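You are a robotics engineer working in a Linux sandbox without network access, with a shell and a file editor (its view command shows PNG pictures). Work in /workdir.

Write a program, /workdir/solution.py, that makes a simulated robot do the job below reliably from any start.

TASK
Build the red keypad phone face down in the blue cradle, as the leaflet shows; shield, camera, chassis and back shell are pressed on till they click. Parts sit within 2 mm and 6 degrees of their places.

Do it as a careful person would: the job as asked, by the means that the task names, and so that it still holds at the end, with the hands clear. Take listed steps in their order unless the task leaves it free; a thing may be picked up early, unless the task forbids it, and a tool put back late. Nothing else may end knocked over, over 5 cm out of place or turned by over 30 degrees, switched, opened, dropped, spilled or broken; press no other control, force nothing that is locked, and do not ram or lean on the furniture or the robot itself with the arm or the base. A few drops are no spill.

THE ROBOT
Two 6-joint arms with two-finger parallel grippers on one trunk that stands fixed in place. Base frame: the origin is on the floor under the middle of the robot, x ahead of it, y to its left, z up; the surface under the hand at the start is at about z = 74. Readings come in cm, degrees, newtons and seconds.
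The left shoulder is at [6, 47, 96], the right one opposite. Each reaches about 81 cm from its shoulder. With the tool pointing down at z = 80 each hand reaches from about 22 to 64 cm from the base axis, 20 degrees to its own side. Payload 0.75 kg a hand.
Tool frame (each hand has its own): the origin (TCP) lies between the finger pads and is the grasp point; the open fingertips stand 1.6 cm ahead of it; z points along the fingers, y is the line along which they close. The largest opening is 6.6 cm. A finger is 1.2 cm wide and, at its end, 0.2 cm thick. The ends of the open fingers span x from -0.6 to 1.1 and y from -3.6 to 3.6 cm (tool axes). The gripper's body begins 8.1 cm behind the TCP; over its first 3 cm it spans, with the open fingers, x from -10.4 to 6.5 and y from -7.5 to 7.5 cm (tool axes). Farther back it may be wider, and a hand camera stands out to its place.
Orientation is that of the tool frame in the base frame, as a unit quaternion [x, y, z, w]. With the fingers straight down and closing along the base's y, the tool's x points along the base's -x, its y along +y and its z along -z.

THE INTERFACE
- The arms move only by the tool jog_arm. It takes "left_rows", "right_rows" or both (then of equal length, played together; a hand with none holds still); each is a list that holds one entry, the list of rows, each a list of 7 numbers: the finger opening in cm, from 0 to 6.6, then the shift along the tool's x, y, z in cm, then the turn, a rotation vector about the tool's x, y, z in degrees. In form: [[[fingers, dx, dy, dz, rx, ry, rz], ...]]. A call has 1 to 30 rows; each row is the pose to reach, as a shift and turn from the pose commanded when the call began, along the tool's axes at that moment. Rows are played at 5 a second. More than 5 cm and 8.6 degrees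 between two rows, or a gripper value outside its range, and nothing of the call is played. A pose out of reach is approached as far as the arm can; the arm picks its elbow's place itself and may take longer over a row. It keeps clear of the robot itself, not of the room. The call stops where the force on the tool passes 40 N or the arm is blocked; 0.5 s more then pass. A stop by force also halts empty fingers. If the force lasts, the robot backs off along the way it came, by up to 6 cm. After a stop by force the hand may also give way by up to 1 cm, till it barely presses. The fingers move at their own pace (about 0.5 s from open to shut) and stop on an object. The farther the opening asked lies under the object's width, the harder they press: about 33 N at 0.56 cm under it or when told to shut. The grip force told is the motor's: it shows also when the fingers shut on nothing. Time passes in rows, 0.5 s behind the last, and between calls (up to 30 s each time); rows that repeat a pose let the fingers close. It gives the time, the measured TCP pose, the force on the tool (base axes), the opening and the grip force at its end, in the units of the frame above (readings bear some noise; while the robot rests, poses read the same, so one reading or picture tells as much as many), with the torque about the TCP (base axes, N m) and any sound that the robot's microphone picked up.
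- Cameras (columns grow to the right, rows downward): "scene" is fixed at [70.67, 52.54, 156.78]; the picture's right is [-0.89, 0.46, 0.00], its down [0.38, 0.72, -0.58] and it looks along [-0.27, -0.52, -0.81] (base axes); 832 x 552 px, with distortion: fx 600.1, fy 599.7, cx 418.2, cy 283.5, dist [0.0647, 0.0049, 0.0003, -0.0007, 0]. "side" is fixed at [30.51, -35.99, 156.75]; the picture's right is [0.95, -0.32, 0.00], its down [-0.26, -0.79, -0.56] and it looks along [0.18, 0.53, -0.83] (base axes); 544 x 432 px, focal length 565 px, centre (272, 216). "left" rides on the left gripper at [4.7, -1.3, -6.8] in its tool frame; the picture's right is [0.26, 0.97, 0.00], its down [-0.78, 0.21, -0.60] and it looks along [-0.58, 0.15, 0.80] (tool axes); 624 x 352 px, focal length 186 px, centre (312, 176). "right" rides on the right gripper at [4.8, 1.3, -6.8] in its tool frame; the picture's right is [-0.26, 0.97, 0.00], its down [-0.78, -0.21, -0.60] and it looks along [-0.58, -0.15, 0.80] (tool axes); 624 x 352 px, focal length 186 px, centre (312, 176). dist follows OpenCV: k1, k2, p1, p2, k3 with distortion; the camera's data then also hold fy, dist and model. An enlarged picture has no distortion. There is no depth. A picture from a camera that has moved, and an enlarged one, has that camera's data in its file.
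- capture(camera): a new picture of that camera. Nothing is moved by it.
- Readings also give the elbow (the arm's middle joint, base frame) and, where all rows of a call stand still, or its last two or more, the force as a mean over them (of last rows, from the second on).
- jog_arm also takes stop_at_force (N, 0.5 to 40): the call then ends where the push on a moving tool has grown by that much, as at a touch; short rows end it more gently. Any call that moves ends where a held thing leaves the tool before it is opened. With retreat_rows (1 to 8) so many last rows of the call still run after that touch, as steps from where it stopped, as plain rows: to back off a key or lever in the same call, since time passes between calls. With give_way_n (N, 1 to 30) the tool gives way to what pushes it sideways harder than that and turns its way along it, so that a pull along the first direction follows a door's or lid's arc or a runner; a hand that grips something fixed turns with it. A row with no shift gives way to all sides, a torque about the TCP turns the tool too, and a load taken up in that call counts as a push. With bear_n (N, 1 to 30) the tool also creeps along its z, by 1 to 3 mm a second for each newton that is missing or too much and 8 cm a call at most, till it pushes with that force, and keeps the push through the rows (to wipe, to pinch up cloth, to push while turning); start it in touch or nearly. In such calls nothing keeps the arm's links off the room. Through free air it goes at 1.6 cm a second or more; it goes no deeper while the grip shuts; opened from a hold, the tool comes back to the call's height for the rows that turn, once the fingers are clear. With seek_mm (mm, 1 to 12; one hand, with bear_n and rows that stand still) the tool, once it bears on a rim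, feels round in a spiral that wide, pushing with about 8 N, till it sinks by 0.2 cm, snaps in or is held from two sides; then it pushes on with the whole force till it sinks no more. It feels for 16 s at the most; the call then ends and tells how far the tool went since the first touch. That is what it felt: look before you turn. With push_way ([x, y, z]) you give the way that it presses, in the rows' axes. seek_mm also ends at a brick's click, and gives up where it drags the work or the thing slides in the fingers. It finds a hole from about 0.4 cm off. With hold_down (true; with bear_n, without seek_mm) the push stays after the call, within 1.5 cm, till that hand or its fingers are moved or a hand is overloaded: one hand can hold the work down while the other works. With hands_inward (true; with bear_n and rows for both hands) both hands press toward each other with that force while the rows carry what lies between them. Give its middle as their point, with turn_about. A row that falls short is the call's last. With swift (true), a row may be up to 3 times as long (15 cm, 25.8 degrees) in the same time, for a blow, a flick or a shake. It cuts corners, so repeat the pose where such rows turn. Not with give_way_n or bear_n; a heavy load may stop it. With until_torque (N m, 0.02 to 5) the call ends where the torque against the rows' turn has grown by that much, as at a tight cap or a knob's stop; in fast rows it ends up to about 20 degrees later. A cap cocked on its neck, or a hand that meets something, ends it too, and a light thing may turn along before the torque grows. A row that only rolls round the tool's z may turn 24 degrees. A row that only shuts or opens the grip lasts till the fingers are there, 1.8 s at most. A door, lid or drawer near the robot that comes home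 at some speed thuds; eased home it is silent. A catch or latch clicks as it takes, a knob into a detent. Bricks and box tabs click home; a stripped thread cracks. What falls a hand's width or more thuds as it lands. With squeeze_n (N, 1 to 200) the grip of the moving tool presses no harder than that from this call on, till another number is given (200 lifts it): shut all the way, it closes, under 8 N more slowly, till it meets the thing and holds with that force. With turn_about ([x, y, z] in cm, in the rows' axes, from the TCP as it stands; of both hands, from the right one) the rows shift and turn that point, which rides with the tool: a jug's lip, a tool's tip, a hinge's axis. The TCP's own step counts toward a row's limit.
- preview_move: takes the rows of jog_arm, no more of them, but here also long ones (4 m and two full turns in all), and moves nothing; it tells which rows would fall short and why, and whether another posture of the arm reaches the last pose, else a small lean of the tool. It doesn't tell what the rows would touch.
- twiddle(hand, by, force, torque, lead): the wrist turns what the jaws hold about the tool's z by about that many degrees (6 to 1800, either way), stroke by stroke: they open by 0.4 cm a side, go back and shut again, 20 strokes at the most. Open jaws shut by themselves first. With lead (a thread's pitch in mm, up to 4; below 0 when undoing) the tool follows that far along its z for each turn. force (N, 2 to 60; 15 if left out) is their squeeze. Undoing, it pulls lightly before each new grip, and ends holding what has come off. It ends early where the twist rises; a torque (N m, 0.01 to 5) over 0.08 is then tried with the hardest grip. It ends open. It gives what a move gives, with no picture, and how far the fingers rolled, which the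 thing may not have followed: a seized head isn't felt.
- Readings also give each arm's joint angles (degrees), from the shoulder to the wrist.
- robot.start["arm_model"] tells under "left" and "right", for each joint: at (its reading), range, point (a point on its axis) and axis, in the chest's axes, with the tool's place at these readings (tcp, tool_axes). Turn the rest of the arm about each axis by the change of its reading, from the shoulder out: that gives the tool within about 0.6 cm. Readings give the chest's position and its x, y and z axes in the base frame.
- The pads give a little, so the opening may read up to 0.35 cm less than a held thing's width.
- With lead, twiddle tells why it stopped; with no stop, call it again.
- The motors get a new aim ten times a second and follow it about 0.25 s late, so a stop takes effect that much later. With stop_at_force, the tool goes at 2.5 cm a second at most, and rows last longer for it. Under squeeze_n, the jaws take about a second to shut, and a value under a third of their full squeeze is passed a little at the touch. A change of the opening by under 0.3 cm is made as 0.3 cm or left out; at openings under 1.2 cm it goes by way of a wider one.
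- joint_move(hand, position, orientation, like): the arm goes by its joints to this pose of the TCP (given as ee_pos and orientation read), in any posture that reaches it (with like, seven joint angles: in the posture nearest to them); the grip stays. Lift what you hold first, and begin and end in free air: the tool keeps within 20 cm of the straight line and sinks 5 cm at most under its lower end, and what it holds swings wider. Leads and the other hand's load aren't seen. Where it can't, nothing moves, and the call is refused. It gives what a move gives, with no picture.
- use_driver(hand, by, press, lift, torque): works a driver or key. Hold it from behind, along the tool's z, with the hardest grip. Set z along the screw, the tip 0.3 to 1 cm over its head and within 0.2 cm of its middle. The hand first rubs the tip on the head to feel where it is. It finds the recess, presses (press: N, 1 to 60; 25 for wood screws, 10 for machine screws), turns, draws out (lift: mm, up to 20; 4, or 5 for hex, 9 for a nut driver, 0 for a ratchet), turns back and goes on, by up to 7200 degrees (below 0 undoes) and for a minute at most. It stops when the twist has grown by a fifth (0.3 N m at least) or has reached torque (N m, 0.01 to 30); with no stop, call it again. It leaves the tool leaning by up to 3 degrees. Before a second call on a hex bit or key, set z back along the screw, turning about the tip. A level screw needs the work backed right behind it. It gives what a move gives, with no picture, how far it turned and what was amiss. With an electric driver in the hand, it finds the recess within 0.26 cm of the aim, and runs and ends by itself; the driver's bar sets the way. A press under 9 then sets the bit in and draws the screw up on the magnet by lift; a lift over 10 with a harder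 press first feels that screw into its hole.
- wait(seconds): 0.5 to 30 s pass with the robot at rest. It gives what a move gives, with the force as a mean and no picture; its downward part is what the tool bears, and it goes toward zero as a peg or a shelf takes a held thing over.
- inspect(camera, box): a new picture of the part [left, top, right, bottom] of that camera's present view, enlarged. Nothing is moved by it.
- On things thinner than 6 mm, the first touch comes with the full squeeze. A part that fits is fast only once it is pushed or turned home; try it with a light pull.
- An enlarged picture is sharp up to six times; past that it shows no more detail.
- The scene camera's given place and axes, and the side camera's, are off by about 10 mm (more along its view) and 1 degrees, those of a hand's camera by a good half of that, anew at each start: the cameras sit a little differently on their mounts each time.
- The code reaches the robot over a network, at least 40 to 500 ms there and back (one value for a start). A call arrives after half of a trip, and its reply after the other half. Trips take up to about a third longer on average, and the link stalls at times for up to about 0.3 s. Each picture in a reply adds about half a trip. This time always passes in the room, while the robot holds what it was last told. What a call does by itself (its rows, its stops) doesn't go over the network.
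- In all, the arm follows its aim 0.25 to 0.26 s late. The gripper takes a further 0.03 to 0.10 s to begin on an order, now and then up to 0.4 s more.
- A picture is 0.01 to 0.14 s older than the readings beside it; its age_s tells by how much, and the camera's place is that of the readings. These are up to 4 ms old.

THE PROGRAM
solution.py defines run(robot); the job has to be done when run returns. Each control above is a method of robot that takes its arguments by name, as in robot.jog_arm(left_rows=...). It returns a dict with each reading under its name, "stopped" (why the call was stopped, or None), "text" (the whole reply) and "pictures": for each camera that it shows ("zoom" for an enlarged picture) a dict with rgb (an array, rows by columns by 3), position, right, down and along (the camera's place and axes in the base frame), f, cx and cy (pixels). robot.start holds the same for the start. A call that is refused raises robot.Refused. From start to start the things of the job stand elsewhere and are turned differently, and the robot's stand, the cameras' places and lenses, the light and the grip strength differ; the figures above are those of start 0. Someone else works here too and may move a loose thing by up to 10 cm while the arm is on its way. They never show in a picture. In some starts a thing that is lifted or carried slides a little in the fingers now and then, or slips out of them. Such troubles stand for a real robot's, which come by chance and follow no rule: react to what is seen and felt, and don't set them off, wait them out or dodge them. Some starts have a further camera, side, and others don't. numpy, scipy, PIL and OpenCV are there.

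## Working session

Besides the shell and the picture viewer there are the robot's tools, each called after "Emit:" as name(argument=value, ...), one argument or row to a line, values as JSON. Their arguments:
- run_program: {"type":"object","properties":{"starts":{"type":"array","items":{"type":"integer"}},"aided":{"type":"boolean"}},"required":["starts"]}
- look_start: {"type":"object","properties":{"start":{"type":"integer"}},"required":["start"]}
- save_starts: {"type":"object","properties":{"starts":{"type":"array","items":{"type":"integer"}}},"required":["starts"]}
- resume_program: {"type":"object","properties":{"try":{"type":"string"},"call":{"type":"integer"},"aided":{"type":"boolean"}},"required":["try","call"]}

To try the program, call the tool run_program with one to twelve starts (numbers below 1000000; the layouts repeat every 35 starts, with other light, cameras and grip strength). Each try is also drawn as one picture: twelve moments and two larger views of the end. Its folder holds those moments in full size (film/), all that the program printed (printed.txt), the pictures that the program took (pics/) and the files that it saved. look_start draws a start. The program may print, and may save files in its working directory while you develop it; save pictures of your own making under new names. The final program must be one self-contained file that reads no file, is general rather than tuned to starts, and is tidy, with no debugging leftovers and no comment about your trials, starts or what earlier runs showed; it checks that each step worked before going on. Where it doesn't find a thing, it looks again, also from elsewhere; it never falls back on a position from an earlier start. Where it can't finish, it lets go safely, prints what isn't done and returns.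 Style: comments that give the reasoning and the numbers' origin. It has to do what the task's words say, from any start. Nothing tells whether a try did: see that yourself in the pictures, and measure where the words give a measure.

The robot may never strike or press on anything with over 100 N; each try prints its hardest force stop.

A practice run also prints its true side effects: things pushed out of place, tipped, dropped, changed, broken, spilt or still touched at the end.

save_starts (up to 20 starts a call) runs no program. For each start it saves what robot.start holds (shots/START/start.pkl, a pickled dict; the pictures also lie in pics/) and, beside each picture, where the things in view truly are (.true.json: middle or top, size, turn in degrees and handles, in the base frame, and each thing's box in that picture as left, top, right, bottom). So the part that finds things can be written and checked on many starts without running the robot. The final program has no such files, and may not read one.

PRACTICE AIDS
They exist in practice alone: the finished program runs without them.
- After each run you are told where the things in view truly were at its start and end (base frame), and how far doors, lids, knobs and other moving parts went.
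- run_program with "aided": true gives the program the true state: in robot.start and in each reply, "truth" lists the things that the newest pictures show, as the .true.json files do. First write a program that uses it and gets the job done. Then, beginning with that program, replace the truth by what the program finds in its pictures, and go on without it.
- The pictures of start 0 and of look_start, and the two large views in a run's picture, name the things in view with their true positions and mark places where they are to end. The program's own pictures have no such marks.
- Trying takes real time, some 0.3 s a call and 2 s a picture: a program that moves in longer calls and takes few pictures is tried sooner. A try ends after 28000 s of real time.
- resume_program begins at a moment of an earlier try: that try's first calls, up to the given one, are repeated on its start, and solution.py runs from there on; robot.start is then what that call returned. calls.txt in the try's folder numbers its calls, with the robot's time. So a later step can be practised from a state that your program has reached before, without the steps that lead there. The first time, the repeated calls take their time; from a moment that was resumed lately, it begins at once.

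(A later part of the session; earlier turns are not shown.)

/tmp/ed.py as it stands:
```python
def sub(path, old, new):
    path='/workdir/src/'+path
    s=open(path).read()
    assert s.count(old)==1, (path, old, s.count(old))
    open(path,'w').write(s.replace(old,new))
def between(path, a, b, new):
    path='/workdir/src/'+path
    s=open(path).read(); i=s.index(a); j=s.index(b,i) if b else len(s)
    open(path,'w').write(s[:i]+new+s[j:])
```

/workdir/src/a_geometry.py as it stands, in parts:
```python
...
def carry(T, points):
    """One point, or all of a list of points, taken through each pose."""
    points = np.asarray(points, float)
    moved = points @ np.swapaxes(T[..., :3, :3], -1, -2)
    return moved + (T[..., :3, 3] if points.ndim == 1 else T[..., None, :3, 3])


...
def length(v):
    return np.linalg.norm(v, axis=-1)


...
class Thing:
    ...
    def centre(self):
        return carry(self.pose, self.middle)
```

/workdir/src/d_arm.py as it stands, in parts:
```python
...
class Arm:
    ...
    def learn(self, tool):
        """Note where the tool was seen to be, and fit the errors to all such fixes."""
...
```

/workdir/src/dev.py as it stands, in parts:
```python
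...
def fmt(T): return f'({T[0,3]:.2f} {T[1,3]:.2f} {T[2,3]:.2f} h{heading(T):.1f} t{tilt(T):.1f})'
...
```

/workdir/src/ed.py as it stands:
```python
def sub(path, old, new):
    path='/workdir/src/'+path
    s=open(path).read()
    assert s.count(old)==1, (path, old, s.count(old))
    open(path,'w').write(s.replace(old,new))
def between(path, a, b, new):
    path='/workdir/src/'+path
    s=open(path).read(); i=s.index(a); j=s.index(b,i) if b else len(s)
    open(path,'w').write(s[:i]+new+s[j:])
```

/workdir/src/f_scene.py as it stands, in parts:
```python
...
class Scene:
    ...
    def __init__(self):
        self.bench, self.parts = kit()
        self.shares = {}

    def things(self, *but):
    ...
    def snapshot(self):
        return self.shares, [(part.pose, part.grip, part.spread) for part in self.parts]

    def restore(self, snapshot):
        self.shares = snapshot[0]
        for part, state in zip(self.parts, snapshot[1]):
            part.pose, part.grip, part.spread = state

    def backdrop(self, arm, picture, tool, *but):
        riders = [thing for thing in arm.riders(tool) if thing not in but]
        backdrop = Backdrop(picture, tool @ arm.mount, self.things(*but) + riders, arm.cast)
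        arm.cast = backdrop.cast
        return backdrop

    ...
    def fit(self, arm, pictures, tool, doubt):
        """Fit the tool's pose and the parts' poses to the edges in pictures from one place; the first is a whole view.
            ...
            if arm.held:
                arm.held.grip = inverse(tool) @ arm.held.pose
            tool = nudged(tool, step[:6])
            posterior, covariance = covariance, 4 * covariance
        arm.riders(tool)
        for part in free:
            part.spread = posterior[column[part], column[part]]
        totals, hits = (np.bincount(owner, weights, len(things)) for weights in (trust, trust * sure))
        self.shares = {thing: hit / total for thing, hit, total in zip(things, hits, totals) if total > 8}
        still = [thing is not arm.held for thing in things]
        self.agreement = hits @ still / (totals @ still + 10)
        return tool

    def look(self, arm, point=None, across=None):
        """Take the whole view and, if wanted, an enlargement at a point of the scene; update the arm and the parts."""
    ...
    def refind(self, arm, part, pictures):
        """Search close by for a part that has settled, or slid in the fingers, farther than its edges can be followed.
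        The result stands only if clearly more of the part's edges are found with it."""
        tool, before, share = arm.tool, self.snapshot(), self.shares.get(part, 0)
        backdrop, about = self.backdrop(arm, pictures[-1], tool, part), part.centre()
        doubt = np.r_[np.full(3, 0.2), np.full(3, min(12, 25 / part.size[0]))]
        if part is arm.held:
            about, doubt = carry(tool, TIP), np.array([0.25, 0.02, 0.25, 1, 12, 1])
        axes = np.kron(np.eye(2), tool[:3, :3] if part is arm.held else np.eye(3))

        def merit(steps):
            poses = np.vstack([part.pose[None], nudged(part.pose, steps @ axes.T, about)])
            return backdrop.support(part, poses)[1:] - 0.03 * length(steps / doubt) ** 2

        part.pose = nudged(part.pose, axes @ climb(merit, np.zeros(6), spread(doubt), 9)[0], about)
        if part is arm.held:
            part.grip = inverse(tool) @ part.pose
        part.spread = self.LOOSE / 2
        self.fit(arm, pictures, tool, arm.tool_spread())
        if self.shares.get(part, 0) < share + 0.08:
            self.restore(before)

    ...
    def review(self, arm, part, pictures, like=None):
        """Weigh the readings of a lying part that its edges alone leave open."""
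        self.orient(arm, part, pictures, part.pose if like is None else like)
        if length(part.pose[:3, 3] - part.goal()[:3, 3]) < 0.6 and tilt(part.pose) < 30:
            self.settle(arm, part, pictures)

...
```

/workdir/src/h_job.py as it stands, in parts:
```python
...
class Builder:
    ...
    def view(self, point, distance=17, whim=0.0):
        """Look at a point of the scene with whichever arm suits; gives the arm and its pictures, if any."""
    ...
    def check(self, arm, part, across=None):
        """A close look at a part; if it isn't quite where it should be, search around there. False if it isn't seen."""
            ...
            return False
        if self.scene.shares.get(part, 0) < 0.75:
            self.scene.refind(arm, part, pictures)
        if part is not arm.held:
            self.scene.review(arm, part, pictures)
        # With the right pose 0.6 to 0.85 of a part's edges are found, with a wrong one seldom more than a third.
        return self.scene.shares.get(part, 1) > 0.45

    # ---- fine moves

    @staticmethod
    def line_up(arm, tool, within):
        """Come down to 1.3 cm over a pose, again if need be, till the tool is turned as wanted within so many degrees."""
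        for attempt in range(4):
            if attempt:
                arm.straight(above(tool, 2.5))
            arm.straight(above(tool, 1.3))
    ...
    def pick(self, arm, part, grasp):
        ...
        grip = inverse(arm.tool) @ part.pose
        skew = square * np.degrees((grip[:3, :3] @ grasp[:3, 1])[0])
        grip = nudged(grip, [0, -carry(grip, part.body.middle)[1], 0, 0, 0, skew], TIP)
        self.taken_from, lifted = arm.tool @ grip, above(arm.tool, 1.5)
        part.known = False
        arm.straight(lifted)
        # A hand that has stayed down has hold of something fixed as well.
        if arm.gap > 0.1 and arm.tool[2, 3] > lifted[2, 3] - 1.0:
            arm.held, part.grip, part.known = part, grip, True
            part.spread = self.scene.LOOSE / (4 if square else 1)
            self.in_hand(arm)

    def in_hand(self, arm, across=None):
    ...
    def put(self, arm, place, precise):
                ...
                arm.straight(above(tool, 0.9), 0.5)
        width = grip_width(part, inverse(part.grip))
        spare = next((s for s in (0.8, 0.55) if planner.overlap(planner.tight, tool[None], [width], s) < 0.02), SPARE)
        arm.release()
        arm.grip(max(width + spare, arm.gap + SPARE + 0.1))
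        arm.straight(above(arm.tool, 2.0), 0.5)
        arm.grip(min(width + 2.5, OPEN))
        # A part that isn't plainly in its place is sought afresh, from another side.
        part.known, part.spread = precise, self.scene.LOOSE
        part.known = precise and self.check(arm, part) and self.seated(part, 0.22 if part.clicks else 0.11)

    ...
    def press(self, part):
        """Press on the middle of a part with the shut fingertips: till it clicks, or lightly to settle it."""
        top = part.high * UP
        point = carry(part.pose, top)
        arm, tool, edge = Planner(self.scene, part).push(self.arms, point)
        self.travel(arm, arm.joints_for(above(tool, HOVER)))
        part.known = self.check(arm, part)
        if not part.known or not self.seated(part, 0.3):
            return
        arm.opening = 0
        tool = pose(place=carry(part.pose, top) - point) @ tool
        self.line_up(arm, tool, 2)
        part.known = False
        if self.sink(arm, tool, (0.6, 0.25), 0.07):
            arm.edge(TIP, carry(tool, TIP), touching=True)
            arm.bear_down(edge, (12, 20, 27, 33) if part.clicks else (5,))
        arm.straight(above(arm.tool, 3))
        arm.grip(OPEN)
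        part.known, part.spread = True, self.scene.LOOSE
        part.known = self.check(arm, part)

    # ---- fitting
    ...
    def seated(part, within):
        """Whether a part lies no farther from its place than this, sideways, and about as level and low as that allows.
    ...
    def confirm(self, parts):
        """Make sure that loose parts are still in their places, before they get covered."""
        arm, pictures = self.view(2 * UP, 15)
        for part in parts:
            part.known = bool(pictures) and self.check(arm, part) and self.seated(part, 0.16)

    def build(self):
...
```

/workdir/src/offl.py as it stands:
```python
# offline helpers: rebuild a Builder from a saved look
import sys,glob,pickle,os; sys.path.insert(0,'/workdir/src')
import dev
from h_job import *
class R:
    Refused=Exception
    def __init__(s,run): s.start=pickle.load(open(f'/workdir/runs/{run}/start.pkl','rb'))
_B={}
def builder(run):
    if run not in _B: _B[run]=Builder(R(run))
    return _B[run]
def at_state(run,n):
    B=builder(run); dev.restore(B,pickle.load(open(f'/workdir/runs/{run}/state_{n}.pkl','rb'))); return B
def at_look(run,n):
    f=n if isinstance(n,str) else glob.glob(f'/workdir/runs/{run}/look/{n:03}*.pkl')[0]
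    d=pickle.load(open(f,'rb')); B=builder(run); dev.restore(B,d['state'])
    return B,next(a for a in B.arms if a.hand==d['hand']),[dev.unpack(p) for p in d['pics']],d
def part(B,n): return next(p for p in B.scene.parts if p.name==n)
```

View /workdir/v/a.png

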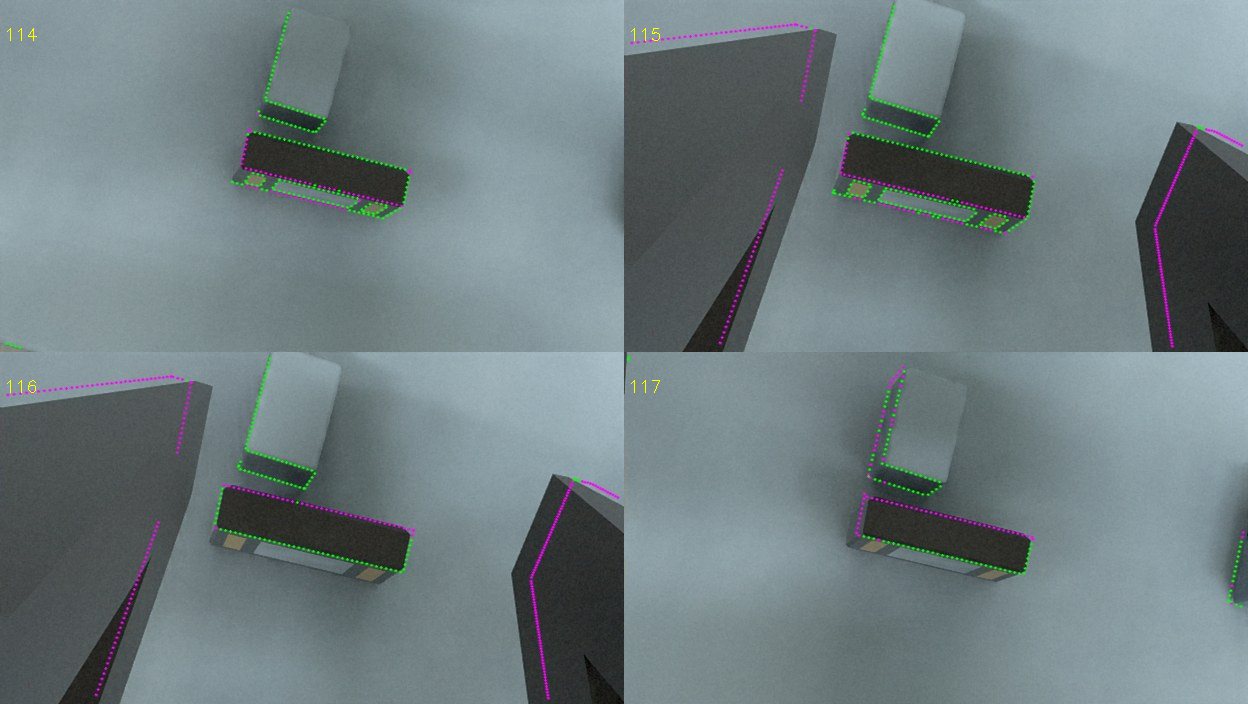

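```bash
cd /workdir && ./py - <<'EOF'
from ed import *
p='f_scene.py'
sub(p,'''        self.shares = {thing: hit / total for thing, hit, total in zip(things, hits, totals) if total > 8}
''','''        self.shares = {thing: hit / total for thing, hit, total in zip(things, hits, totals) if total > 8}
        self.evidence = dict(zip(things, hits - 0.7 * (totals - hits)))
''')
sub(p,'''        self.shares = {}
''','''        self.shares, self.evidence, self.agreement = {}, {}, 0
''')
sub(p,'''        return self.shares, [(part.pose, part.grip, part.spread) for part in self.parts]
''','''        return self.shares, self.evidence, [(part.pose, part.grip, part.spread) for part in self.parts]
''')
sub(p,'''        self.shares = snapshot[0]
        for part, state in zip(self.parts, snapshot[1]):
''','''        self.shares, self.evidence, states = snapshot
        for part, state in zip(self.parts, states):
''')
sub(p,'''        tool, before, share = arm.tool, self.snapshot(), self.shares.get(part, 0)
''','''        tool, before, share, evidence = arm.tool, self.snapshot(), self.shares.get(part, 0), self.evidence[part]
''')
sub(p,'''        if self.shares.get(part, 0) < share + 0.08:
''','''        if self.shares.get(part, 0) < share + 0.08 or self.evidence[part] < evidence:
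''')
EOF
cat > /tmp/t2.py <<'EOF'
from offl import *
for rep in range(4):
    B,arm,pics,d=at_look('031_start16',115); S=B.scene; p=part(B,'earpiece'); S.backdrop(arm,pics[0],arm.tool)
    arm.learn(S.fit(arm,pics,d['tool'],d['doubt'])); a=dev.fmt(p.pose),S.shares[p],S.evidence[p]; S.refind(arm,p,pics); S.review(arm,p,pics); print(a,dev.fmt(p.pose),S.shares[p],S.evidence[p])
EOF
./py /tmp/t2.py; grep -n "check(" src/h_job.py
```

```text
('(-6.93 20.30 0.84 h3.1 t89.2)', np.float64(0.6384070689791839), np.float64(63.91216006389858)) (-6.93 20.30 0.84 h3.1 t89.2) 0.6384070689791839 63.91216006389858
('(-6.93 20.30 0.84 h3.1 t89.2)', np.float64(0.6384070689791839), np.float64(63.91216006389858)) (-6.93 20.30 0.84 h3.1 t89.2) 0.6384070689791839 63.91216006389858
('(-6.93 20.30 0.84 h3.1 t89.2)', np.float64(0.6384070689791839), np.float64(63.91216006389858)) (-6.93 20.30 0.84 h3.1 t89.2) 0.6384070689791839 63.91216006389858
('(-6.93 20.30 0.84 h3.1 t89.2)', np.float64(0.6384070689791839), np.float64(63.91216006389858)) (-6.93 20.30 0.84 h3.1 t89.2) 0.6384070689791839 63.91216006389858
122:    def check(self, arm, part, across=None):
176:            part.known = self.check(arm, part)
207:        self.hold_seen = self.check(arm, arm.held, across)
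243:        part.known = precise and self.check(arm, part) and self.seated(part, 0.22 if part.clicks else 0.11)
261:        part.known = self.check(arm, part)
274:        part.known = self.check(arm, part)
320:            part.known = bool(pictures) and self.check(arm, part) and self.seated(part, 0.16)
```

```bash
cd /workdir && ./py - <<'EOF'
from ed import *
p='h_job.py'
between(p,'    def check(','    # ---- fine moves','''    def check(self, arm, part, across=None):
        """A close look at a part; if it isn't quite where it should be, search around there. False if it isn't seen."""
        part.known = True
        pictures = self.scene.look(arm, part.centre(), across or 2.2 + 0.6 * part.size[1])
        if pictures and self.scene.shares.get(part, 0) < 0.75:
            self.scene.refind(arm, part, pictures)
        if pictures and part is not arm.held:
            self.scene.review(arm, part, pictures)
        # With the right pose 0.6 to 0.85 of a part's edges are found, with a wrong one seldom more than a third.
        seen = bool(pictures) and self.scene.shares.get(part, 1) > 0.45
        part.known = seen or part is arm.held
        return seen

''')
sub(p,'''            part.known = self.check(arm, part)
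            if not part.known or length(carry(part.pose, part.hull) - carry(planned, part.hull)).max() > 0.25 + 0.02 * width:
''','''            if not self.check(arm, part) or length(carry(part.pose, part.hull) - carry(planned, part.hull)).max() > 0.25 + 0.02 * width:
''')
sub(p,'''        part.known, part.spread = precise, self.scene.LOOSE
''','''        part.spread = self.scene.LOOSE
''')
sub(p,'''        part.known = self.check(arm, part)
        if not part.known or not self.seated(part, 0.3):
''','''        if not self.check(arm, part) or not self.seated(part, 0.3):
''')
sub(p,'''        part.known, part.spread = True, self.scene.LOOSE
        part.known = self.check(arm, part)
''','''        part.spread = self.scene.LOOSE
        self.check(arm, part)
''')
sub(p,'''        arm, pictures = self.view(2 * UP, 15)
        for part in parts:
            part.known = bool(pictures) and self.check(arm, part) and self.seated(part, 0.16)
''','''        arm = self.view(2 * UP, 15)[0]
        for part in parts:
            part.known = self.check(arm, part) and self.seated(part, 0.16)
''')
sub(p,"arm.held, part.grip, part.known = part, grip, True","arm.held, part.grip = part, grip")
EOF
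./py -c "import dev"
```

```text
(no output)
```

Emit:
run_program(
  starts=[6,21,32,20,8,25,1,33,14,18],
)

```text
start 6: the program ran to its end; ended at 1590 s after 1144 calls; force stops 0; side effects: none; picture: runs/032_start6/film.png
truly, at the start (base frame, cm): front housing middle [58.0, 12.0, 75.6], turned -90.0 degrees; display module middle [45.5, 28.8, 75.3], turned -90.0 degrees; rubber keypad middle [45.5, 12.0, 75.4], turned -90.0 degrees; earpiece capsule middle [45.8, 22.5, 75.3], turned -106.0 degrees; blue microphone middle [49.4, -8.0, 74.6], turned -111.0 degrees; green main board middle [58.0, -8.0, 75.3], turned -90.0 degrees; brass buzzer motor middle [46.7, -5.2, 74.6], turned -87.0 degrees; round loudspeaker middle [56.0, 28.8, 75.4], turned -90.0 degrees; white torch lamp middle [48.9, 19.1, 74.7], turned -104.0 degrees; yellow battery middle [46.6, -22.3, 75.4], turned -97.0 degrees; processor shield middle [49.0, -12.7, 74.6], turned -90.0 degrees; camera module middle [60.2, -25.0, 74.9], turned -102.0 degrees; grey chassis middle [58.0, 21.0, 75.7], turned -90.0 degrees; red back shell middle [58.2, -16.9, 75.5], turned -92.0 degrees; microscope base middle [53.5, -66.0, 76.5], turned -90.0 degrees; objective lens middle [64.0, -80.8, 77.0], turned -90.0 degrees
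truly, at the end (base frame, cm): front housing middle [51.5, 2.0, 75.9], turned -90.0 degrees; display module middle [53.5, 2.0, 75.8], turned -90.0 degrees; rubber keypad middle [48.6, 2.0, 75.7], turned -90.0 degrees; green main board middle [51.5, 2.0, 76.2], turned -90.0 degrees; yellow battery middle [51.9, 1.9, 77.0], turned -90.0 degrees; processor shield middle [48.7, 2.0, 76.3], turned -90.0 degrees; grey chassis middle [51.5, 2.0, 76.3], turned -90.0 degrees; red back shell middle [51.5, 2.0, 77.1], turned -90.0 degrees; stage clip middle [45.3, -41.5, 75.8], turned -90.0 degrees; stage clip middle [45.3, -36.0, 75.8], turned -90.0 degrees; stage plate middle [45.5, -50.0, 74.9], turned -90.0 degrees; teal back cover middle [48.8, 55.5, 76.3], turned -90.0 degrees; smartphone frame middle [48.8, 55.5, 76.0], turned -90.0 degrees; height spacer middle [54.2, -52.2, 76.5], turned -90.0 degrees; corroded charging board middle [43.0, 68.0, 75.3], turned -90.0 degrees; microscope column middle [62.0, -34.8, 83.3], turned -90.0 degrees
survey: ok
calls 1144 t 1590 real 2061 cpu 167 stops [521, 545] fitted 14

start 21: the program ran to its end; ended at 2059 s after 1224 calls; force stops 0; side effects: none; picture: runs/032_start21/film.png
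truly, at the start (base frame, cm): front housing middle [58.0, 22.0, 75.6], turned -90.0 degrees; display module middle [45.5, 38.8, 75.3], turned -90.0 degrees; rubber keypad middle [45.5, 22.0, 75.4], turned -90.0 degrees; earpiece capsule middle [49.1, 29.1, 74.6], turned -88.0 degrees; blue microphone middle [44.4, -5.9, 74.6], turned -88.0 degrees; green main board middle [57.8, 2.0, 75.3], turned -90.0 degrees; brass buzzer motor middle [48.1, 5.0, 74.6], turned -88.0 degrees; round loudspeaker middle [52.0, 37.9, 74.7], turned -100.0 degrees; white torch lamp middle [45.5, 28.0, 75.4], turned -90.0 degrees; yellow battery middle [45.5, -12.2, 75.4], turned -90.0 degrees; processor shield middle [46.8, -0.6, 75.0], turned -74.0 degrees; camera module middle [52.9, -14.1, 75.0], turned -106.0 degrees; grey chassis middle [58.0, 31.0, 75.7], turned -90.0 degrees; red back shell middle [57.8, -6.8, 75.5], turned -92.0 degrees; stage clip middle [45.3, -26.0, 75.8], turned -90.0 degrees; microscope column middle [62.0, -24.8, 83.3], turned -90.0 degrees
truly, at the end (base frame, cm): front housing middle [51.5, 12.0, 75.9], turned -90.0 degrees; display module middle [53.5, 11.9, 75.8], turned -90.0 degrees; rubber keypad middle [48.6, 11.9, 75.7], turned -90.0 degrees; earpiece capsule middle [56.8, 11.9, 75.8], turned -90.0 degrees; blue microphone middle [45.9, 11.9, 75.8], turned -89.0 degrees; green main board middle [51.4, 11.9, 76.2], turned -90.0 degrees; brass buzzer motor middle [46.7, 10.6, 76.3], turned -131.0 degrees; round loudspeaker middle [47.2, 12.0, 77.0], turned 180.0 degrees; white torch lamp middle [56.2, 13.5, 77.0], turned 171.0 degrees; yellow battery middle [51.9, 11.9, 77.0], turned -90.0 degrees; processor shield middle [48.6, 11.9,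 76.3], turned -90.0 degrees; camera module middle [56.2, 11.9, 76.6], turned -90.0 degrees; grey chassis middle [51.5, 12.0, 76.3], turned -90.0 degrees; red back shell middle [51.5, 12.0, 77.1], turned -90.0 degrees; stage plate middle [45.5, -40.0, 74.9], turned -90.0 degrees; stage clip middle [45.3, -31.5, 75.8], turned -90.0 degrees
survey: ok
calls 1224 t 2059 real 2423 cpu 204 stops [976] fitted 14

start 32: the program ran to its end; ended at 1241 s after 925 calls; force stops 0; side effects: none; picture: runs/032_start32/film.png
truly, at the start (base frame, cm): front housing middle [53.0, 12.0, 75.6], turned -90.0 degrees; display module middle [40.5, 28.8, 75.3], turned -90.0 degrees; rubber keypad middle [40.6, 12.1, 75.4], turned -85.0 degrees; earpiece capsule middle [42.1, 22.9, 74.6], turned -88.0 degrees; blue microphone middle [39.7, -17.2, 74.6], turned -88.0 degrees; green main board middle [53.0, -8.0, 75.3], turned -90.0 degrees; brass buzzer motor middle [40.0, -7.8, 74.6], turned -98.0 degrees; round loudspeaker middle [52.3, 27.3, 74.7], turned -70.0 degrees; white torch lamp middle [42.1, 18.7, 74.7], turned -100.0 degrees; yellow battery middle [40.5, -22.2, 75.4], turned -90.0 degrees; processor shield middle [41.6, -11.5, 75.0], turned -90.0 degrees; camera module middle [43.3, -17.5, 74.9], turned -83.0 degrees; grey chassis middle [53.0, 21.0, 75.7], turned -90.0 degrees; red back shell middle [53.0, -17.0, 75.5], turned -90.0 degrees; stage clip middle [40.3, -36.0, 75.8], turned -90.0 degrees
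truly, at the end (base frame, cm): front housing middle [46.5, 2.0, 75.9], turned -90.0 degrees; display module middle [48.5, 2.0, 75.8], turned -90.0 degrees; rubber keypad middle [43.6, 2.0, 75.7], turned -90.0 degrees; earpiece capsule middle [51.7, 2.1, 75.8], turned -90.0 degrees; green main board middle [46.5, 2.0, 76.2], turned -90.0 degrees; brass buzzer motor middle [41.7, 0.7, 76.3], turned 42.0 degrees; round loudspeaker middle [42.2, 2.0, 77.0], turned -129.0 degrees; white torch lamp middle [51.2, 3.7, 77.0], turned -140.0 degrees; yellow battery middle [46.8, 2.0, 77.0], turned -90.0 degrees; processor shield middle [43.7, 2.0, 76.3], turned -90.0 degrees; camera module middle [51.3, 2.0, 76.6], turned -89.0 degrees; grey chassis middle [46.5, 2.0, 76.3], turned -90.0 degrees; red back shell middle [46.5, 2.0, 77.1], turned -90.0 degrees; stage clip middle [40.3, -41.5, 75.8], turned -90.0 degrees; stage clip middle [40.3, -36.0, 75.8], turned -90.0 degrees; stage plate middle [40.5, -50.0, 74.9], turned -90.0 degrees
survey: ['earpiece True d[-0.06  0.01 -0.  ] yaw19 tilt180/180']
calls 925 t 1241 real 1707 cpu 137 stops [] fitted 14

start 20: the program ran to its end; ended at 2260 s after 1472 calls; force stops 0; side effects: none; picture: runs/032_start20/film.png
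truly, at the start (base frame, cm): front housing middle [58.0, 7.0, 75.6], turned -90.0 degrees; display module middle [45.5, 23.8, 75.3], turned -90.0 degrees; rubber keypad middle [45.5, 7.0, 75.4], turned -90.0 degrees; earpiece capsule middle [46.6, 17.5, 74.6], turned -84.0 degrees; blue microphone middle [46.4, -21.4, 74.7], turned -90.0 degrees; green main board middle [58.0, -13.0, 75.3], turned -90.0 degrees; brass buzzer motor middle [44.5, -12.3, 74.6], turned -112.0 degrees; round loudspeaker middle [58.5, 22.8, 74.7], turned -70.0 degrees; white torch lamp middle [46.6, 14.3, 74.7], turned -103.0 degrees; yellow battery middle [47.2, -27.0, 75.4], turned -90.0 degrees; processor shield middle [45.0, -16.7, 75.1], turned -88.0 degrees; camera module middle [48.8, -19.9, 74.9], turned -80.0 degrees; grey chassis middle [58.0, 16.0, 75.7], turned -90.0 degrees; red back shell middle [58.0, -22.0, 75.5], turned -90.0 degrees; stage clip middle [45.3, -41.0, 75.8], turned -90.0 degrees; microscope column middle [62.0, -39.8, 83.3], turned -90.0 degrees
truly, at the end (base frame, cm): front housing middle [51.7, -0.8, 76.2], turned -103.0 degrees; display module middle [53.6, -2.1, 76.1], turned -100.0 degrees; rubber keypad middle [48.7, -2.7, 76.1], turned -91.0 degrees; earpiece capsule middle [46.6, 17.5, 74.6], turned -84.0 degrees; blue microphone middle [46.4, -21.4, 74.7], turned -90.0 degrees; green main board middle [58.1, -13.0, 75.3], turned -90.0 degrees; brass buzzer motor middle [44.2, -12.3, 74.6], turned -112.0 degrees; round loudspeaker middle [58.5, 22.8, 74.7], turned -70.0 degrees; white torch lamp middle [46.6, 14.3, 74.7], turned -103.0 degrees; yellow battery middle [47.2, -27.0, 75.4], turned -90.0 degrees; processor shield middle [44.6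, -16.7, 75.1], turned -76.0 degrees; camera module middle [48.8, -19.9, 74.9], turned -80.0 degrees; grey chassis middle [58.0, 16.0, 75.7], turned -90.0 degrees; red back shell middle [58.0, -22.0, 75.5], turned -90.0 degrees; stage clip middle [45.3, -41.0, 75.8], turned -90.0 degrees; stage clip middle [45.3, -46.5, 75.8], turned -90.0 degrees
survey: ok
TROUBLE the keypad does not go into its place
calls 1472 t 2260 real 3056 cpu 624 stops [] fitted 2

start 8: the program ran to its end; ended at 1416 s after 1052 calls; force stops 0; side effects: none; picture: runs/032_start8/film.png
truly, at the start (base frame, cm): front housing middle [53.0, 17.0, 75.6], turned -90.0 degrees; display module middle [40.5, 33.8, 75.3], turned -90.0 degrees; rubber keypad middle [40.5, 17.0, 75.4], turned -90.0 degrees; earpiece capsule middle [42.5, 27.2, 74.6], turned -96.0 degrees; blue microphone middle [40.1, -12.6, 74.6], turned -79.0 degrees; green main board middle [53.0, -3.0, 75.3], turned -90.0 degrees; brass buzzer motor middle [44.9, -4.7, 74.6], turned -75.0 degrees; round loudspeaker middle [52.8, 33.9, 75.0], turned -92.0 degrees; white torch lamp middle [39.5, 25.5, 74.7], turned -82.0 degrees; yellow battery middle [40.5, -17.2, 75.4], turned -90.0 degrees; processor shield middle [41.5, -6.1, 75.0], turned -91.0 degrees; camera module middle [50.4, -20.3, 75.1], turned -87.0 degrees; grey chassis middle [53.0, 26.0, 75.7], turned -90.0 degrees; red back shell middle [53.0, -12.0, 75.5], turned -90.0 degrees; teal back cover middle [43.8, 60.5, 76.3], turned -90.0 degrees; smartphone frame middle [43.8, 60.5, 76.0], turned -90.0 degrees
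truly, at the end (base frame, cm): front housing middle [46.5, 7.0, 75.9], turned -90.0 degrees; rubber keypad middle [43.6, 7.0, 75.7], turned -90.0 degrees; green main board middle [46.5, 7.0, 76.2], turned -90.0 degrees; round loudspeaker middle [42.2, 7.0, 77.0], turned 83.0 degrees; yellow battery middle [46.9, 7.0, 77.0], turned -90.0 degrees; processor shield middle [43.7, 7.0, 76.3], turned -90.0 degrees; camera module middle [51.3, 7.0, 76.6], turned -90.0 degrees; grey chassis middle [46.5, 7.0, 76.3], turned -90.0 degrees; red back shell middle [46.5, 7.0, 77.1], turned -90.0 degrees; stage clip middle [40.3, -36.5, 75.8], turned -90.0 degrees; stage plate middle [40.5, -45.0, 74.9], turned -90.0 degrees; stage clip middle [40.3, -31.0, 75.8], turned -90.0 degrees; height spacer middle [49.2, -47.2, 76.5], turned -90.0 degrees; teal back cover middle [43.8, 60.5, 76.3], turned -90.0 degrees; smartphone frame middle [43.8, 60.5, 76.0], turned -90.0 degrees; microscope column middle [57.0, -29.8, 83.3], turned -90.0 degrees
survey: ok
calls 1052 t 1416 real 1867 cpu 162 stops [] fitted 14

start 25: the program ran to its end; ended at 1043 s after 879 calls; force stops 0; side effects: none; picture: runs/032_start25/film.png
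truly, at the start (base frame, cm): front housing middle [53.0, 22.0, 75.6], turned -90.0 degrees; display module middle [40.5, 38.8, 75.3], turned -90.0 degrees; rubber keypad middle [40.5, 22.0, 75.4], turned -90.0 degrees; earpiece capsule middle [42.5, 32.4, 74.6], turned -94.0 degrees; blue microphone middle [44.6, 1.7, 74.6], turned -80.0 degrees; green main board middle [53.0, 2.0, 75.3], turned -90.0 degrees; brass buzzer motor middle [41.3, 5.9, 74.4], turned -80.0 degrees; round loudspeaker middle [46.3, 39.0, 74.7], turned -85.0 degrees; white torch lamp middle [39.6, 31.0, 74.7], turned -72.0 degrees; yellow battery middle [40.4, -12.0, 75.4], turned -88.0 degrees; processor shield middle [41.2, -1.4, 75.1], turned -85.0 degrees; camera module middle [47.8, -14.1, 74.9], turned -74.0 degrees; grey chassis middle [53.0, 31.0, 75.7], turned -90.0 degrees; red back shell middle [53.0, -7.0, 75.5], turned -90.0 degrees; stage clip middle [40.3, -26.0, 75.8], turned -90.0 degrees; microscope column middle [57.0, -24.8, 83.3], turned -90.0 degrees
truly, at the end (base frame, cm): front housing middle [46.5, 12.0, 75.9], turned -90.0 degrees; display module middle [48.5, 11.9, 75.8], turned -90.0 degrees; rubber keypad middle [43.6, 11.9, 75.7], turned -90.0 degrees; earpiece capsule middle [51.9, 12.0, 75.8], turned -90.0 degrees; green main board middle [46.5, 11.9, 76.2], turned -90.0 degrees; round loudspeaker middle [42.2, 11.9, 77.0], turned 173.0 degrees; white torch lamp middle [51.2, 13.5, 77.0], turned 12.0 degrees; yellow battery middle [46.9, 11.9, 77.0], turned -90.0 degrees; processor shield middle [43.7, 11.9, 76.3], turned -90.0 degrees; grey chassis middle [46.5, 12.0, 76.3], turned -90.0 degrees; red back shell middle [46.5, 12.0, 77.1], turned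 -90.0 degrees; stage plate middle [40.5, -40.0, 74.9], turned -90.0 degrees; stage clip middle [40.3, -31.5, 75.8], turned -90.0 degrees; stage clip middle [40.3, -26.0, 75.8], turned -90.0 degrees; height spacer middle [49.2, -42.2, 76.5], turned -90.0 degrees; microscope base middle [48.5, -56.0, 76.5], turned -90.0 degrees
survey: ok
calls 879 t 1043 real 1437 cpu 147 stops [] fitted 14

start 1: the program ran to its end; ended at 1109 s after 790 calls; force stops 0; side effects: none; picture: runs/032_start1/film.png
truly, at the start (base frame, cm): front housing middle [53.0, 7.0, 75.6], turned -90.0 degrees; display module middle [40.5, 23.8, 75.3], turned -90.0 degrees; rubber keypad middle [40.5, 7.0, 75.4], turned -90.0 degrees; earpiece capsule middle [44.1, 13.3, 74.6], turned -106.0 degrees; blue microphone middle [41.7, -22.4, 74.6], turned -83.0 degrees; green main board middle [53.0, -13.0, 75.3], turned -90.0 degrees; brass buzzer motor middle [43.7, -15.2, 74.6], turned -91.0 degrees; round loudspeaker middle [55.2, 24.2, 74.7], turned -97.0 degrees; white torch lamp middle [44.5, 16.7, 74.7], turned -96.0 degrees; yellow battery middle [40.5, -27.2, 75.4], turned -90.0 degrees; processor shield middle [40.2, -16.4, 75.3], turned -106.0 degrees; camera module middle [51.9, -27.6, 74.9], turned -89.0 degrees; grey chassis middle [53.0, 16.0, 75.7], turned -90.0 degrees; red back shell middle [53.0, -22.0, 75.5], turned -90.0 degrees; stage clip middle [40.3, -41.0, 75.8], turned -90.0 degrees; microscope column middle [57.0, -39.8, 83.3], turned -90.0 degrees
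truly, at the end (base frame, cm): front housing middle [46.5, -3.0, 75.9], turned -90.0 degrees; display module middle [48.5, -3.1, 75.8], turned -90.0 degrees; rubber keypad middle [43.6, -3.0, 75.7], turned -90.0 degrees; earpiece capsule middle [51.7, -3.0, 75.8], turned -90.0 degrees; blue microphone middle [40.9, -3.0, 75.8], turned -90.0 degrees; green main board middle [46.5, -3.1, 76.2], turned -90.0 degrees; brass buzzer motor middle [41.8, -4.3, 76.3], turned -92.0 degrees; round loudspeaker middle [55.2, 24.2, 74.7], turned -97.0 degrees; white torch lamp middle [44.5, 16.7, 74.7], turned -96.0 degrees; yellow battery middle [40.5, -27.2, 75.4], turned -90.0 degrees; processor shield middle [43.7, -3.0, 76.3], turned -90.0 degrees; camera module middle [51.3, -3.1, 76.6], turned -85.0 degrees; grey chassis middle [53.0, 16.0, 75.7], turned -90.0 degrees; red back shell middle [53.0, -22.0, 75.5], turned -90.0 degrees; stage clip middle [40.3, -41.0, 75.8], turned -90.0 degrees; stage clip middle [40.3, -46.5, 75.8], turned -90.0 degrees
survey: ok
TROUBLE the board is nowhere to be seen
calls 790 t 1109 real 1524 cpu 203 stops [] fitted 9

start 33: the program ran to its end; ended at 2601 s after 1641 calls; force stops 1, the hardest at 40 N; side effects: none; picture: runs/032_start33/film.png
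truly, at the start (base frame, cm): front housing middle [58.0, 12.0, 75.6], turned -90.0 degrees; display module middle [45.5, 28.8, 75.3], turned -90.0 degrees; rubber keypad middle [45.5, 12.0, 75.4], turned -90.0 degrees; earpiece capsule middle [47.9, 21.5, 74.6], turned -100.0 degrees; blue microphone middle [44.7, -17.4, 74.6], turned -119.0 degrees; green main board middle [58.0, -8.0, 75.3], turned -90.0 degrees; brass buzzer motor middle [47.8, -5.9, 74.6], turned -80.0 degrees; round loudspeaker middle [51.5, 27.2, 74.7], turned -89.0 degrees; white torch lamp middle [44.7, 17.0, 74.7], turned -91.0 degrees; yellow battery middle [45.2, -22.0, 75.4], turned -90.0 degrees; processor shield middle [46.4, -11.4, 75.1], turned -82.0 degrees; camera module middle [56.5, -22.9, 74.9], turned -64.0 degrees; grey chassis middle [58.0, 21.0, 75.7], turned -90.0 degrees; red back shell middle [57.7, -17.1, 75.5], turned -92.0 degrees; microscope base middle [53.5, -66.0, 76.5], turned -90.0 degrees; objective lens middle [64.0, -80.8, 77.0], turned -90.0 degrees
truly, at the end (base frame, cm): front housing middle [51.5, 2.0, 75.9], turned -90.0 degrees; display module middle [53.5, 1.9, 75.8], turned -90.0 degrees; rubber keypad middle [48.6, 2.0, 75.7], turned -90.0 degrees; earpiece capsule middle [56.8, 1.9, 75.8], turned -90.0 degrees; blue microphone middle [45.6, 2.0, 75.9], turned -90.0 degrees; green main board middle [52.0, 0.9, 76.2], turned -78.0 degrees; brass buzzer motor middle [47.7, -1.4, 76.3], turned -34.0 degrees; round loudspeaker middle [51.5, 27.2, 74.7], turned -89.0 degrees; white torch lamp middle [44.7, 17.0, 74.7], turned -91.0 degrees; yellow battery middle [45.2, -22.0, 75.4], turned -90.0 degrees; processor shield middle [49.2, 0.3,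 76.3], turned -79.0 degrees; camera module middle [56.7, 1.8, 76.6], turned -76.0 degrees; grey chassis middle [58.0, 21.0, 75.7], turned -90.0 degrees; red back shell middle [57.7, -17.1, 75.5], turned -92.0 degrees; stage clip middle [45.3, -41.5, 75.8], turned -90.0 degrees; stage clip middle [45.3, -36.0, 75.8], turned -90.0 degrees
survey: ok
TROUBLE the buzzer does not go into its place
calls 1641 t 2601 real 3562 cpu 454 stops [682, 1635] fitted 8

start 14: the program ran to its end; ended at 782 s after 518 calls; force stops 0; side effects: none; picture: runs/032_start14/film.png
truly, at the start (base frame, cm): front housing middle [53.0, 12.0, 75.6], turned -90.0 degrees; display module middle [40.5, 28.8, 75.3], turned -90.0 degrees; rubber keypad middle [40.5, 12.0, 75.4], turned -90.0 degrees; earpiece capsule middle [44.2, 16.8, 74.6], turned -93.0 degrees; blue microphone middle [39.6, -17.5, 74.6], turned -80.0 degrees; green main board middle [53.0, -8.0, 75.3], turned -90.0 degrees; brass buzzer motor middle [43.4, -10.0, 74.6], turned -88.0 degrees; round loudspeaker middle [43.5, 22.9, 74.7], turned -94.0 degrees; white torch lamp middle [40.6, 17.2, 75.0], turned -105.0 degrees; yellow battery middle [40.5, -22.2, 75.4], turned -90.0 degrees; processor shield middle [39.5, -11.3, 75.0], turned -89.0 degrees; camera module middle [44.4, -18.0, 74.9], turned -68.0 degrees; grey chassis middle [53.0, 21.0, 75.7], turned -90.0 degrees; red back shell middle [53.0, -17.0, 75.5], turned -90.0 degrees; stage clip middle [40.3, -36.0, 75.8], turned -90.0 degrees
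truly, at the end (base frame, cm): front housing middle [46.5, 2.0, 75.9], turned -90.0 degrees; display module middle [48.5, 2.1, 75.8], turned -90.0 degrees; rubber keypad middle [43.6, 2.1, 75.7], turned -90.0 degrees; earpiece capsule middle [51.8, 2.0, 75.8], turned -90.0 degrees; blue microphone middle [40.8, 2.1, 75.8], turned -90.0 degrees; green main board middle [46.9, 1.9, 76.4], turned -91.0 degrees; brass buzzer motor middle [43.4, -10.0, 74.6], turned -88.0 degrees; round loudspeaker middle [43.5, 22.9, 74.7], turned -94.0 degrees; white torch lamp middle [40.6, 17.2, 75.0], turned -105.0 degrees; yellow battery middle [40.5, -22.2, 75.4], turned -90.0 degrees; processor shield middle [39.5, -11.3, 75.0], turned -89.0 degrees; camera module middle [44.4, -18.0, 74.9], turned -68.0 degrees; grey chassis middle [53.0, 21.0, 75.7], turned -90.0 degrees; red back shell middle [53.0, -17.0, 75.5], turned -90.0 degrees; stage clip middle [40.3, -41.5, 75.8], turned -90.0 degrees; stage clip middle [40.3, -36.0, 75.8], turned -90.0 degrees
survey: ok
TROUBLE the board is nowhere to be seen
calls 518 t 782 real 1055 cpu 149 stops [] fitted 5

start 18: the program ran to its end; ended at 1483 s after 962 calls; force stops 0; side effects: none; picture: runs/032_start18/film.png
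truly, at the start (base frame, cm): front housing middle [57.7, 12.3, 75.6], turned -90.0 degrees; display module middle [45.5, 28.8, 75.3], turned -90.0 degrees; rubber keypad middle [45.5, 12.0, 75.4], turned -90.0 degrees; earpiece capsule middle [48.3, 22.7, 74.6], turned -98.0 degrees; blue microphone middle [45.4, -12.5, 74.9], turned -70.0 degrees; green main board middle [58.0, -8.0, 75.3], turned -90.0 degrees; brass buzzer motor middle [49.9, -6.6, 74.6], turned -94.0 degrees; round loudspeaker middle [55.6, 28.2, 75.2], turned -73.0 degrees; white torch lamp middle [45.7, 17.0, 74.7], turned -94.0 degrees; yellow battery middle [45.5, -22.2, 75.4], turned -90.0 degrees; processor shield middle [48.7, -16.7, 74.6], turned -95.0 degrees; camera module middle [59.2, -22.7, 74.9], turned -90.0 degrees; grey chassis middle [58.0, 21.0, 75.7], turned -90.0 degrees; red back shell middle [58.0, -17.0, 75.5], turned -90.0 degrees; stage clip middle [45.3, -36.0, 75.8], turned -90.0 degrees; microscope column middle [62.0, -34.8, 83.3], turned -90.0 degrees
truly, at the end (base frame, cm): front housing middle [51.5, 2.0, 75.9], turned -90.0 degrees; display module middle [53.5, 1.9, 75.8], turned -90.0 degrees; rubber keypad middle [48.6, 2.0, 75.7], turned -90.0 degrees; earpiece capsule middle [56.8, 2.0, 75.8], turned -91.0 degrees; green main board middle [51.5, 1.9, 76.2], turned -90.0 degrees; brass buzzer motor middle [46.8, 0.6, 76.3], turned -55.0 degrees; round loudspeaker middle [47.2, 1.9, 77.0], turned -1.0 degrees; yellow battery middle [51.9, 2.0, 77.0], turned -89.0 degrees; processor shield middle [48.7, 1.9, 76.3], turned -90.0 degrees; camera module middle [56.3, 2.0, 76.6], turned -94.0 degrees; grey chassis middle [51.5, 2.0, 76.3], turned -90.0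 degrees; red back shell middle [51.5, 2.0, 77.1], turned -89.0 degrees; stage clip middle [45.3, -41.5, 75.8], turned -90.0 degrees; stage clip middle [45.3, -36.0, 75.8], turned -90.0 degrees; stage plate middle [45.5, -50.0, 74.9], turned -90.0 degrees; teal back cover middle [48.8, 55.5, 76.3], turned -90.0 degrees
survey: ok
calls 962 t 1483 real 1890 cpu 142 stops [] fitted 14
```

```bash
cd /workdir
python3 src/brief.py '032*' | cut -c1-700
```

```text
032_start1 788 displ@135:PldhPlS keypa@216:PldhPrS earpi@298:PldhPrS camer@529:PrS!!c buzze@609:PrS^^OC[unconfirmed] board@681:h?????????L???????????????[reach]???????[reach]?? TROUBLE
032_start14 516 housi@93:PlxPlS micro@281:PrS[unconfirmed] micro@336:h board@340:PrS^^^h?????????????????????????????????? TROUBLE
032_start18 960 keypa@170:PlSh! micro@272:PrdhPrShPlS board@413:PrS^^ camer@548:PrdhPrS!c batte@839:PrS[unconfirmed] louds@895:h
032_start20 1470 displ@123:PldhPldhPrS keypa@235:PlSChPrxPrLCxhPrxPrLCxhPrxPrxPrxPrxPlxPrS^^^hPrS^~dhPrS^^^h?PldhPlSLC~dLChPlSLC~dhPlS^^LC~dhPlxPlS^^^h??O??O?O??O!LCh???L???OOPrdhPrS^^^h?PrLCdhPrS^^^h?PrdhPrS^^^hO?PrxPrdhPrS^^^hO? TROUBLE
032_start21 1223 micro@238:PrdhPlS shiel@369:PrxPrdhPlS!c camer@480:Prd~dhPlS!!c buzze@593:PlxPlxPlxPlxPlxPlxPlxPlxPlxPldhPlS lamp@881:PlLCdhPlS batte@960:Pr[slip]hPrdhPlxPlxPlS shell@1106:PrxPrdhPlS!c
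032_start25 878 keypa@166:PlSh! camer@419:PrdhPlS!c batte@694:PldhPlS shell@779:PrdhPlS!c
032_start32 924 keypa@167:PlSh! earpi@230:PldhPldhPlS micro@344:PrdhPlS camer@541:PrS!!c
032_start33 1638 housi@78:PlxPlS displ@143:PldhPlS keypa@229:PldhPlS earpi@312:PldhPlS camer@558:PrdhPlS!![FORCE]h????????????????PlS!!PlLCxh!c buzze@892:PrSLC~dhPrSLC~dhPrSLC~dhPrSLC~dhPrSLC~dhPrSLC~dhPrSLC~dhPrSLC~dhPrSLC~dhPrSLC~dhPrSLC~dhPrSLC~dhPrSLC~dhPrSLC~dhPrSLC~dhPrSLC~dhPrSLC~dhPrSLC~ TROUBLEd[slip]
032_start6 1143 keypa@167:PlSh!PldhPlS earpi@314:PldhPlS micro@396:PrSh shiel@497:PrS[slip]hPl[slip]PlxPlS!c camer@611:PrdhPlxPlS~S!PlS!!c buzze@805:PrxPrxPrS
032_start8 1051 keypa@160:PlSh micro@248:PrdhPlxPlS board@352:PrxPrS shiel@412:PrdhPrS!c camer@505:PrCxhPrdhPlS!!c buzze@629:PrxPrxPlxPrxPrxPrxPlS batte@894:PrdhPlS
```

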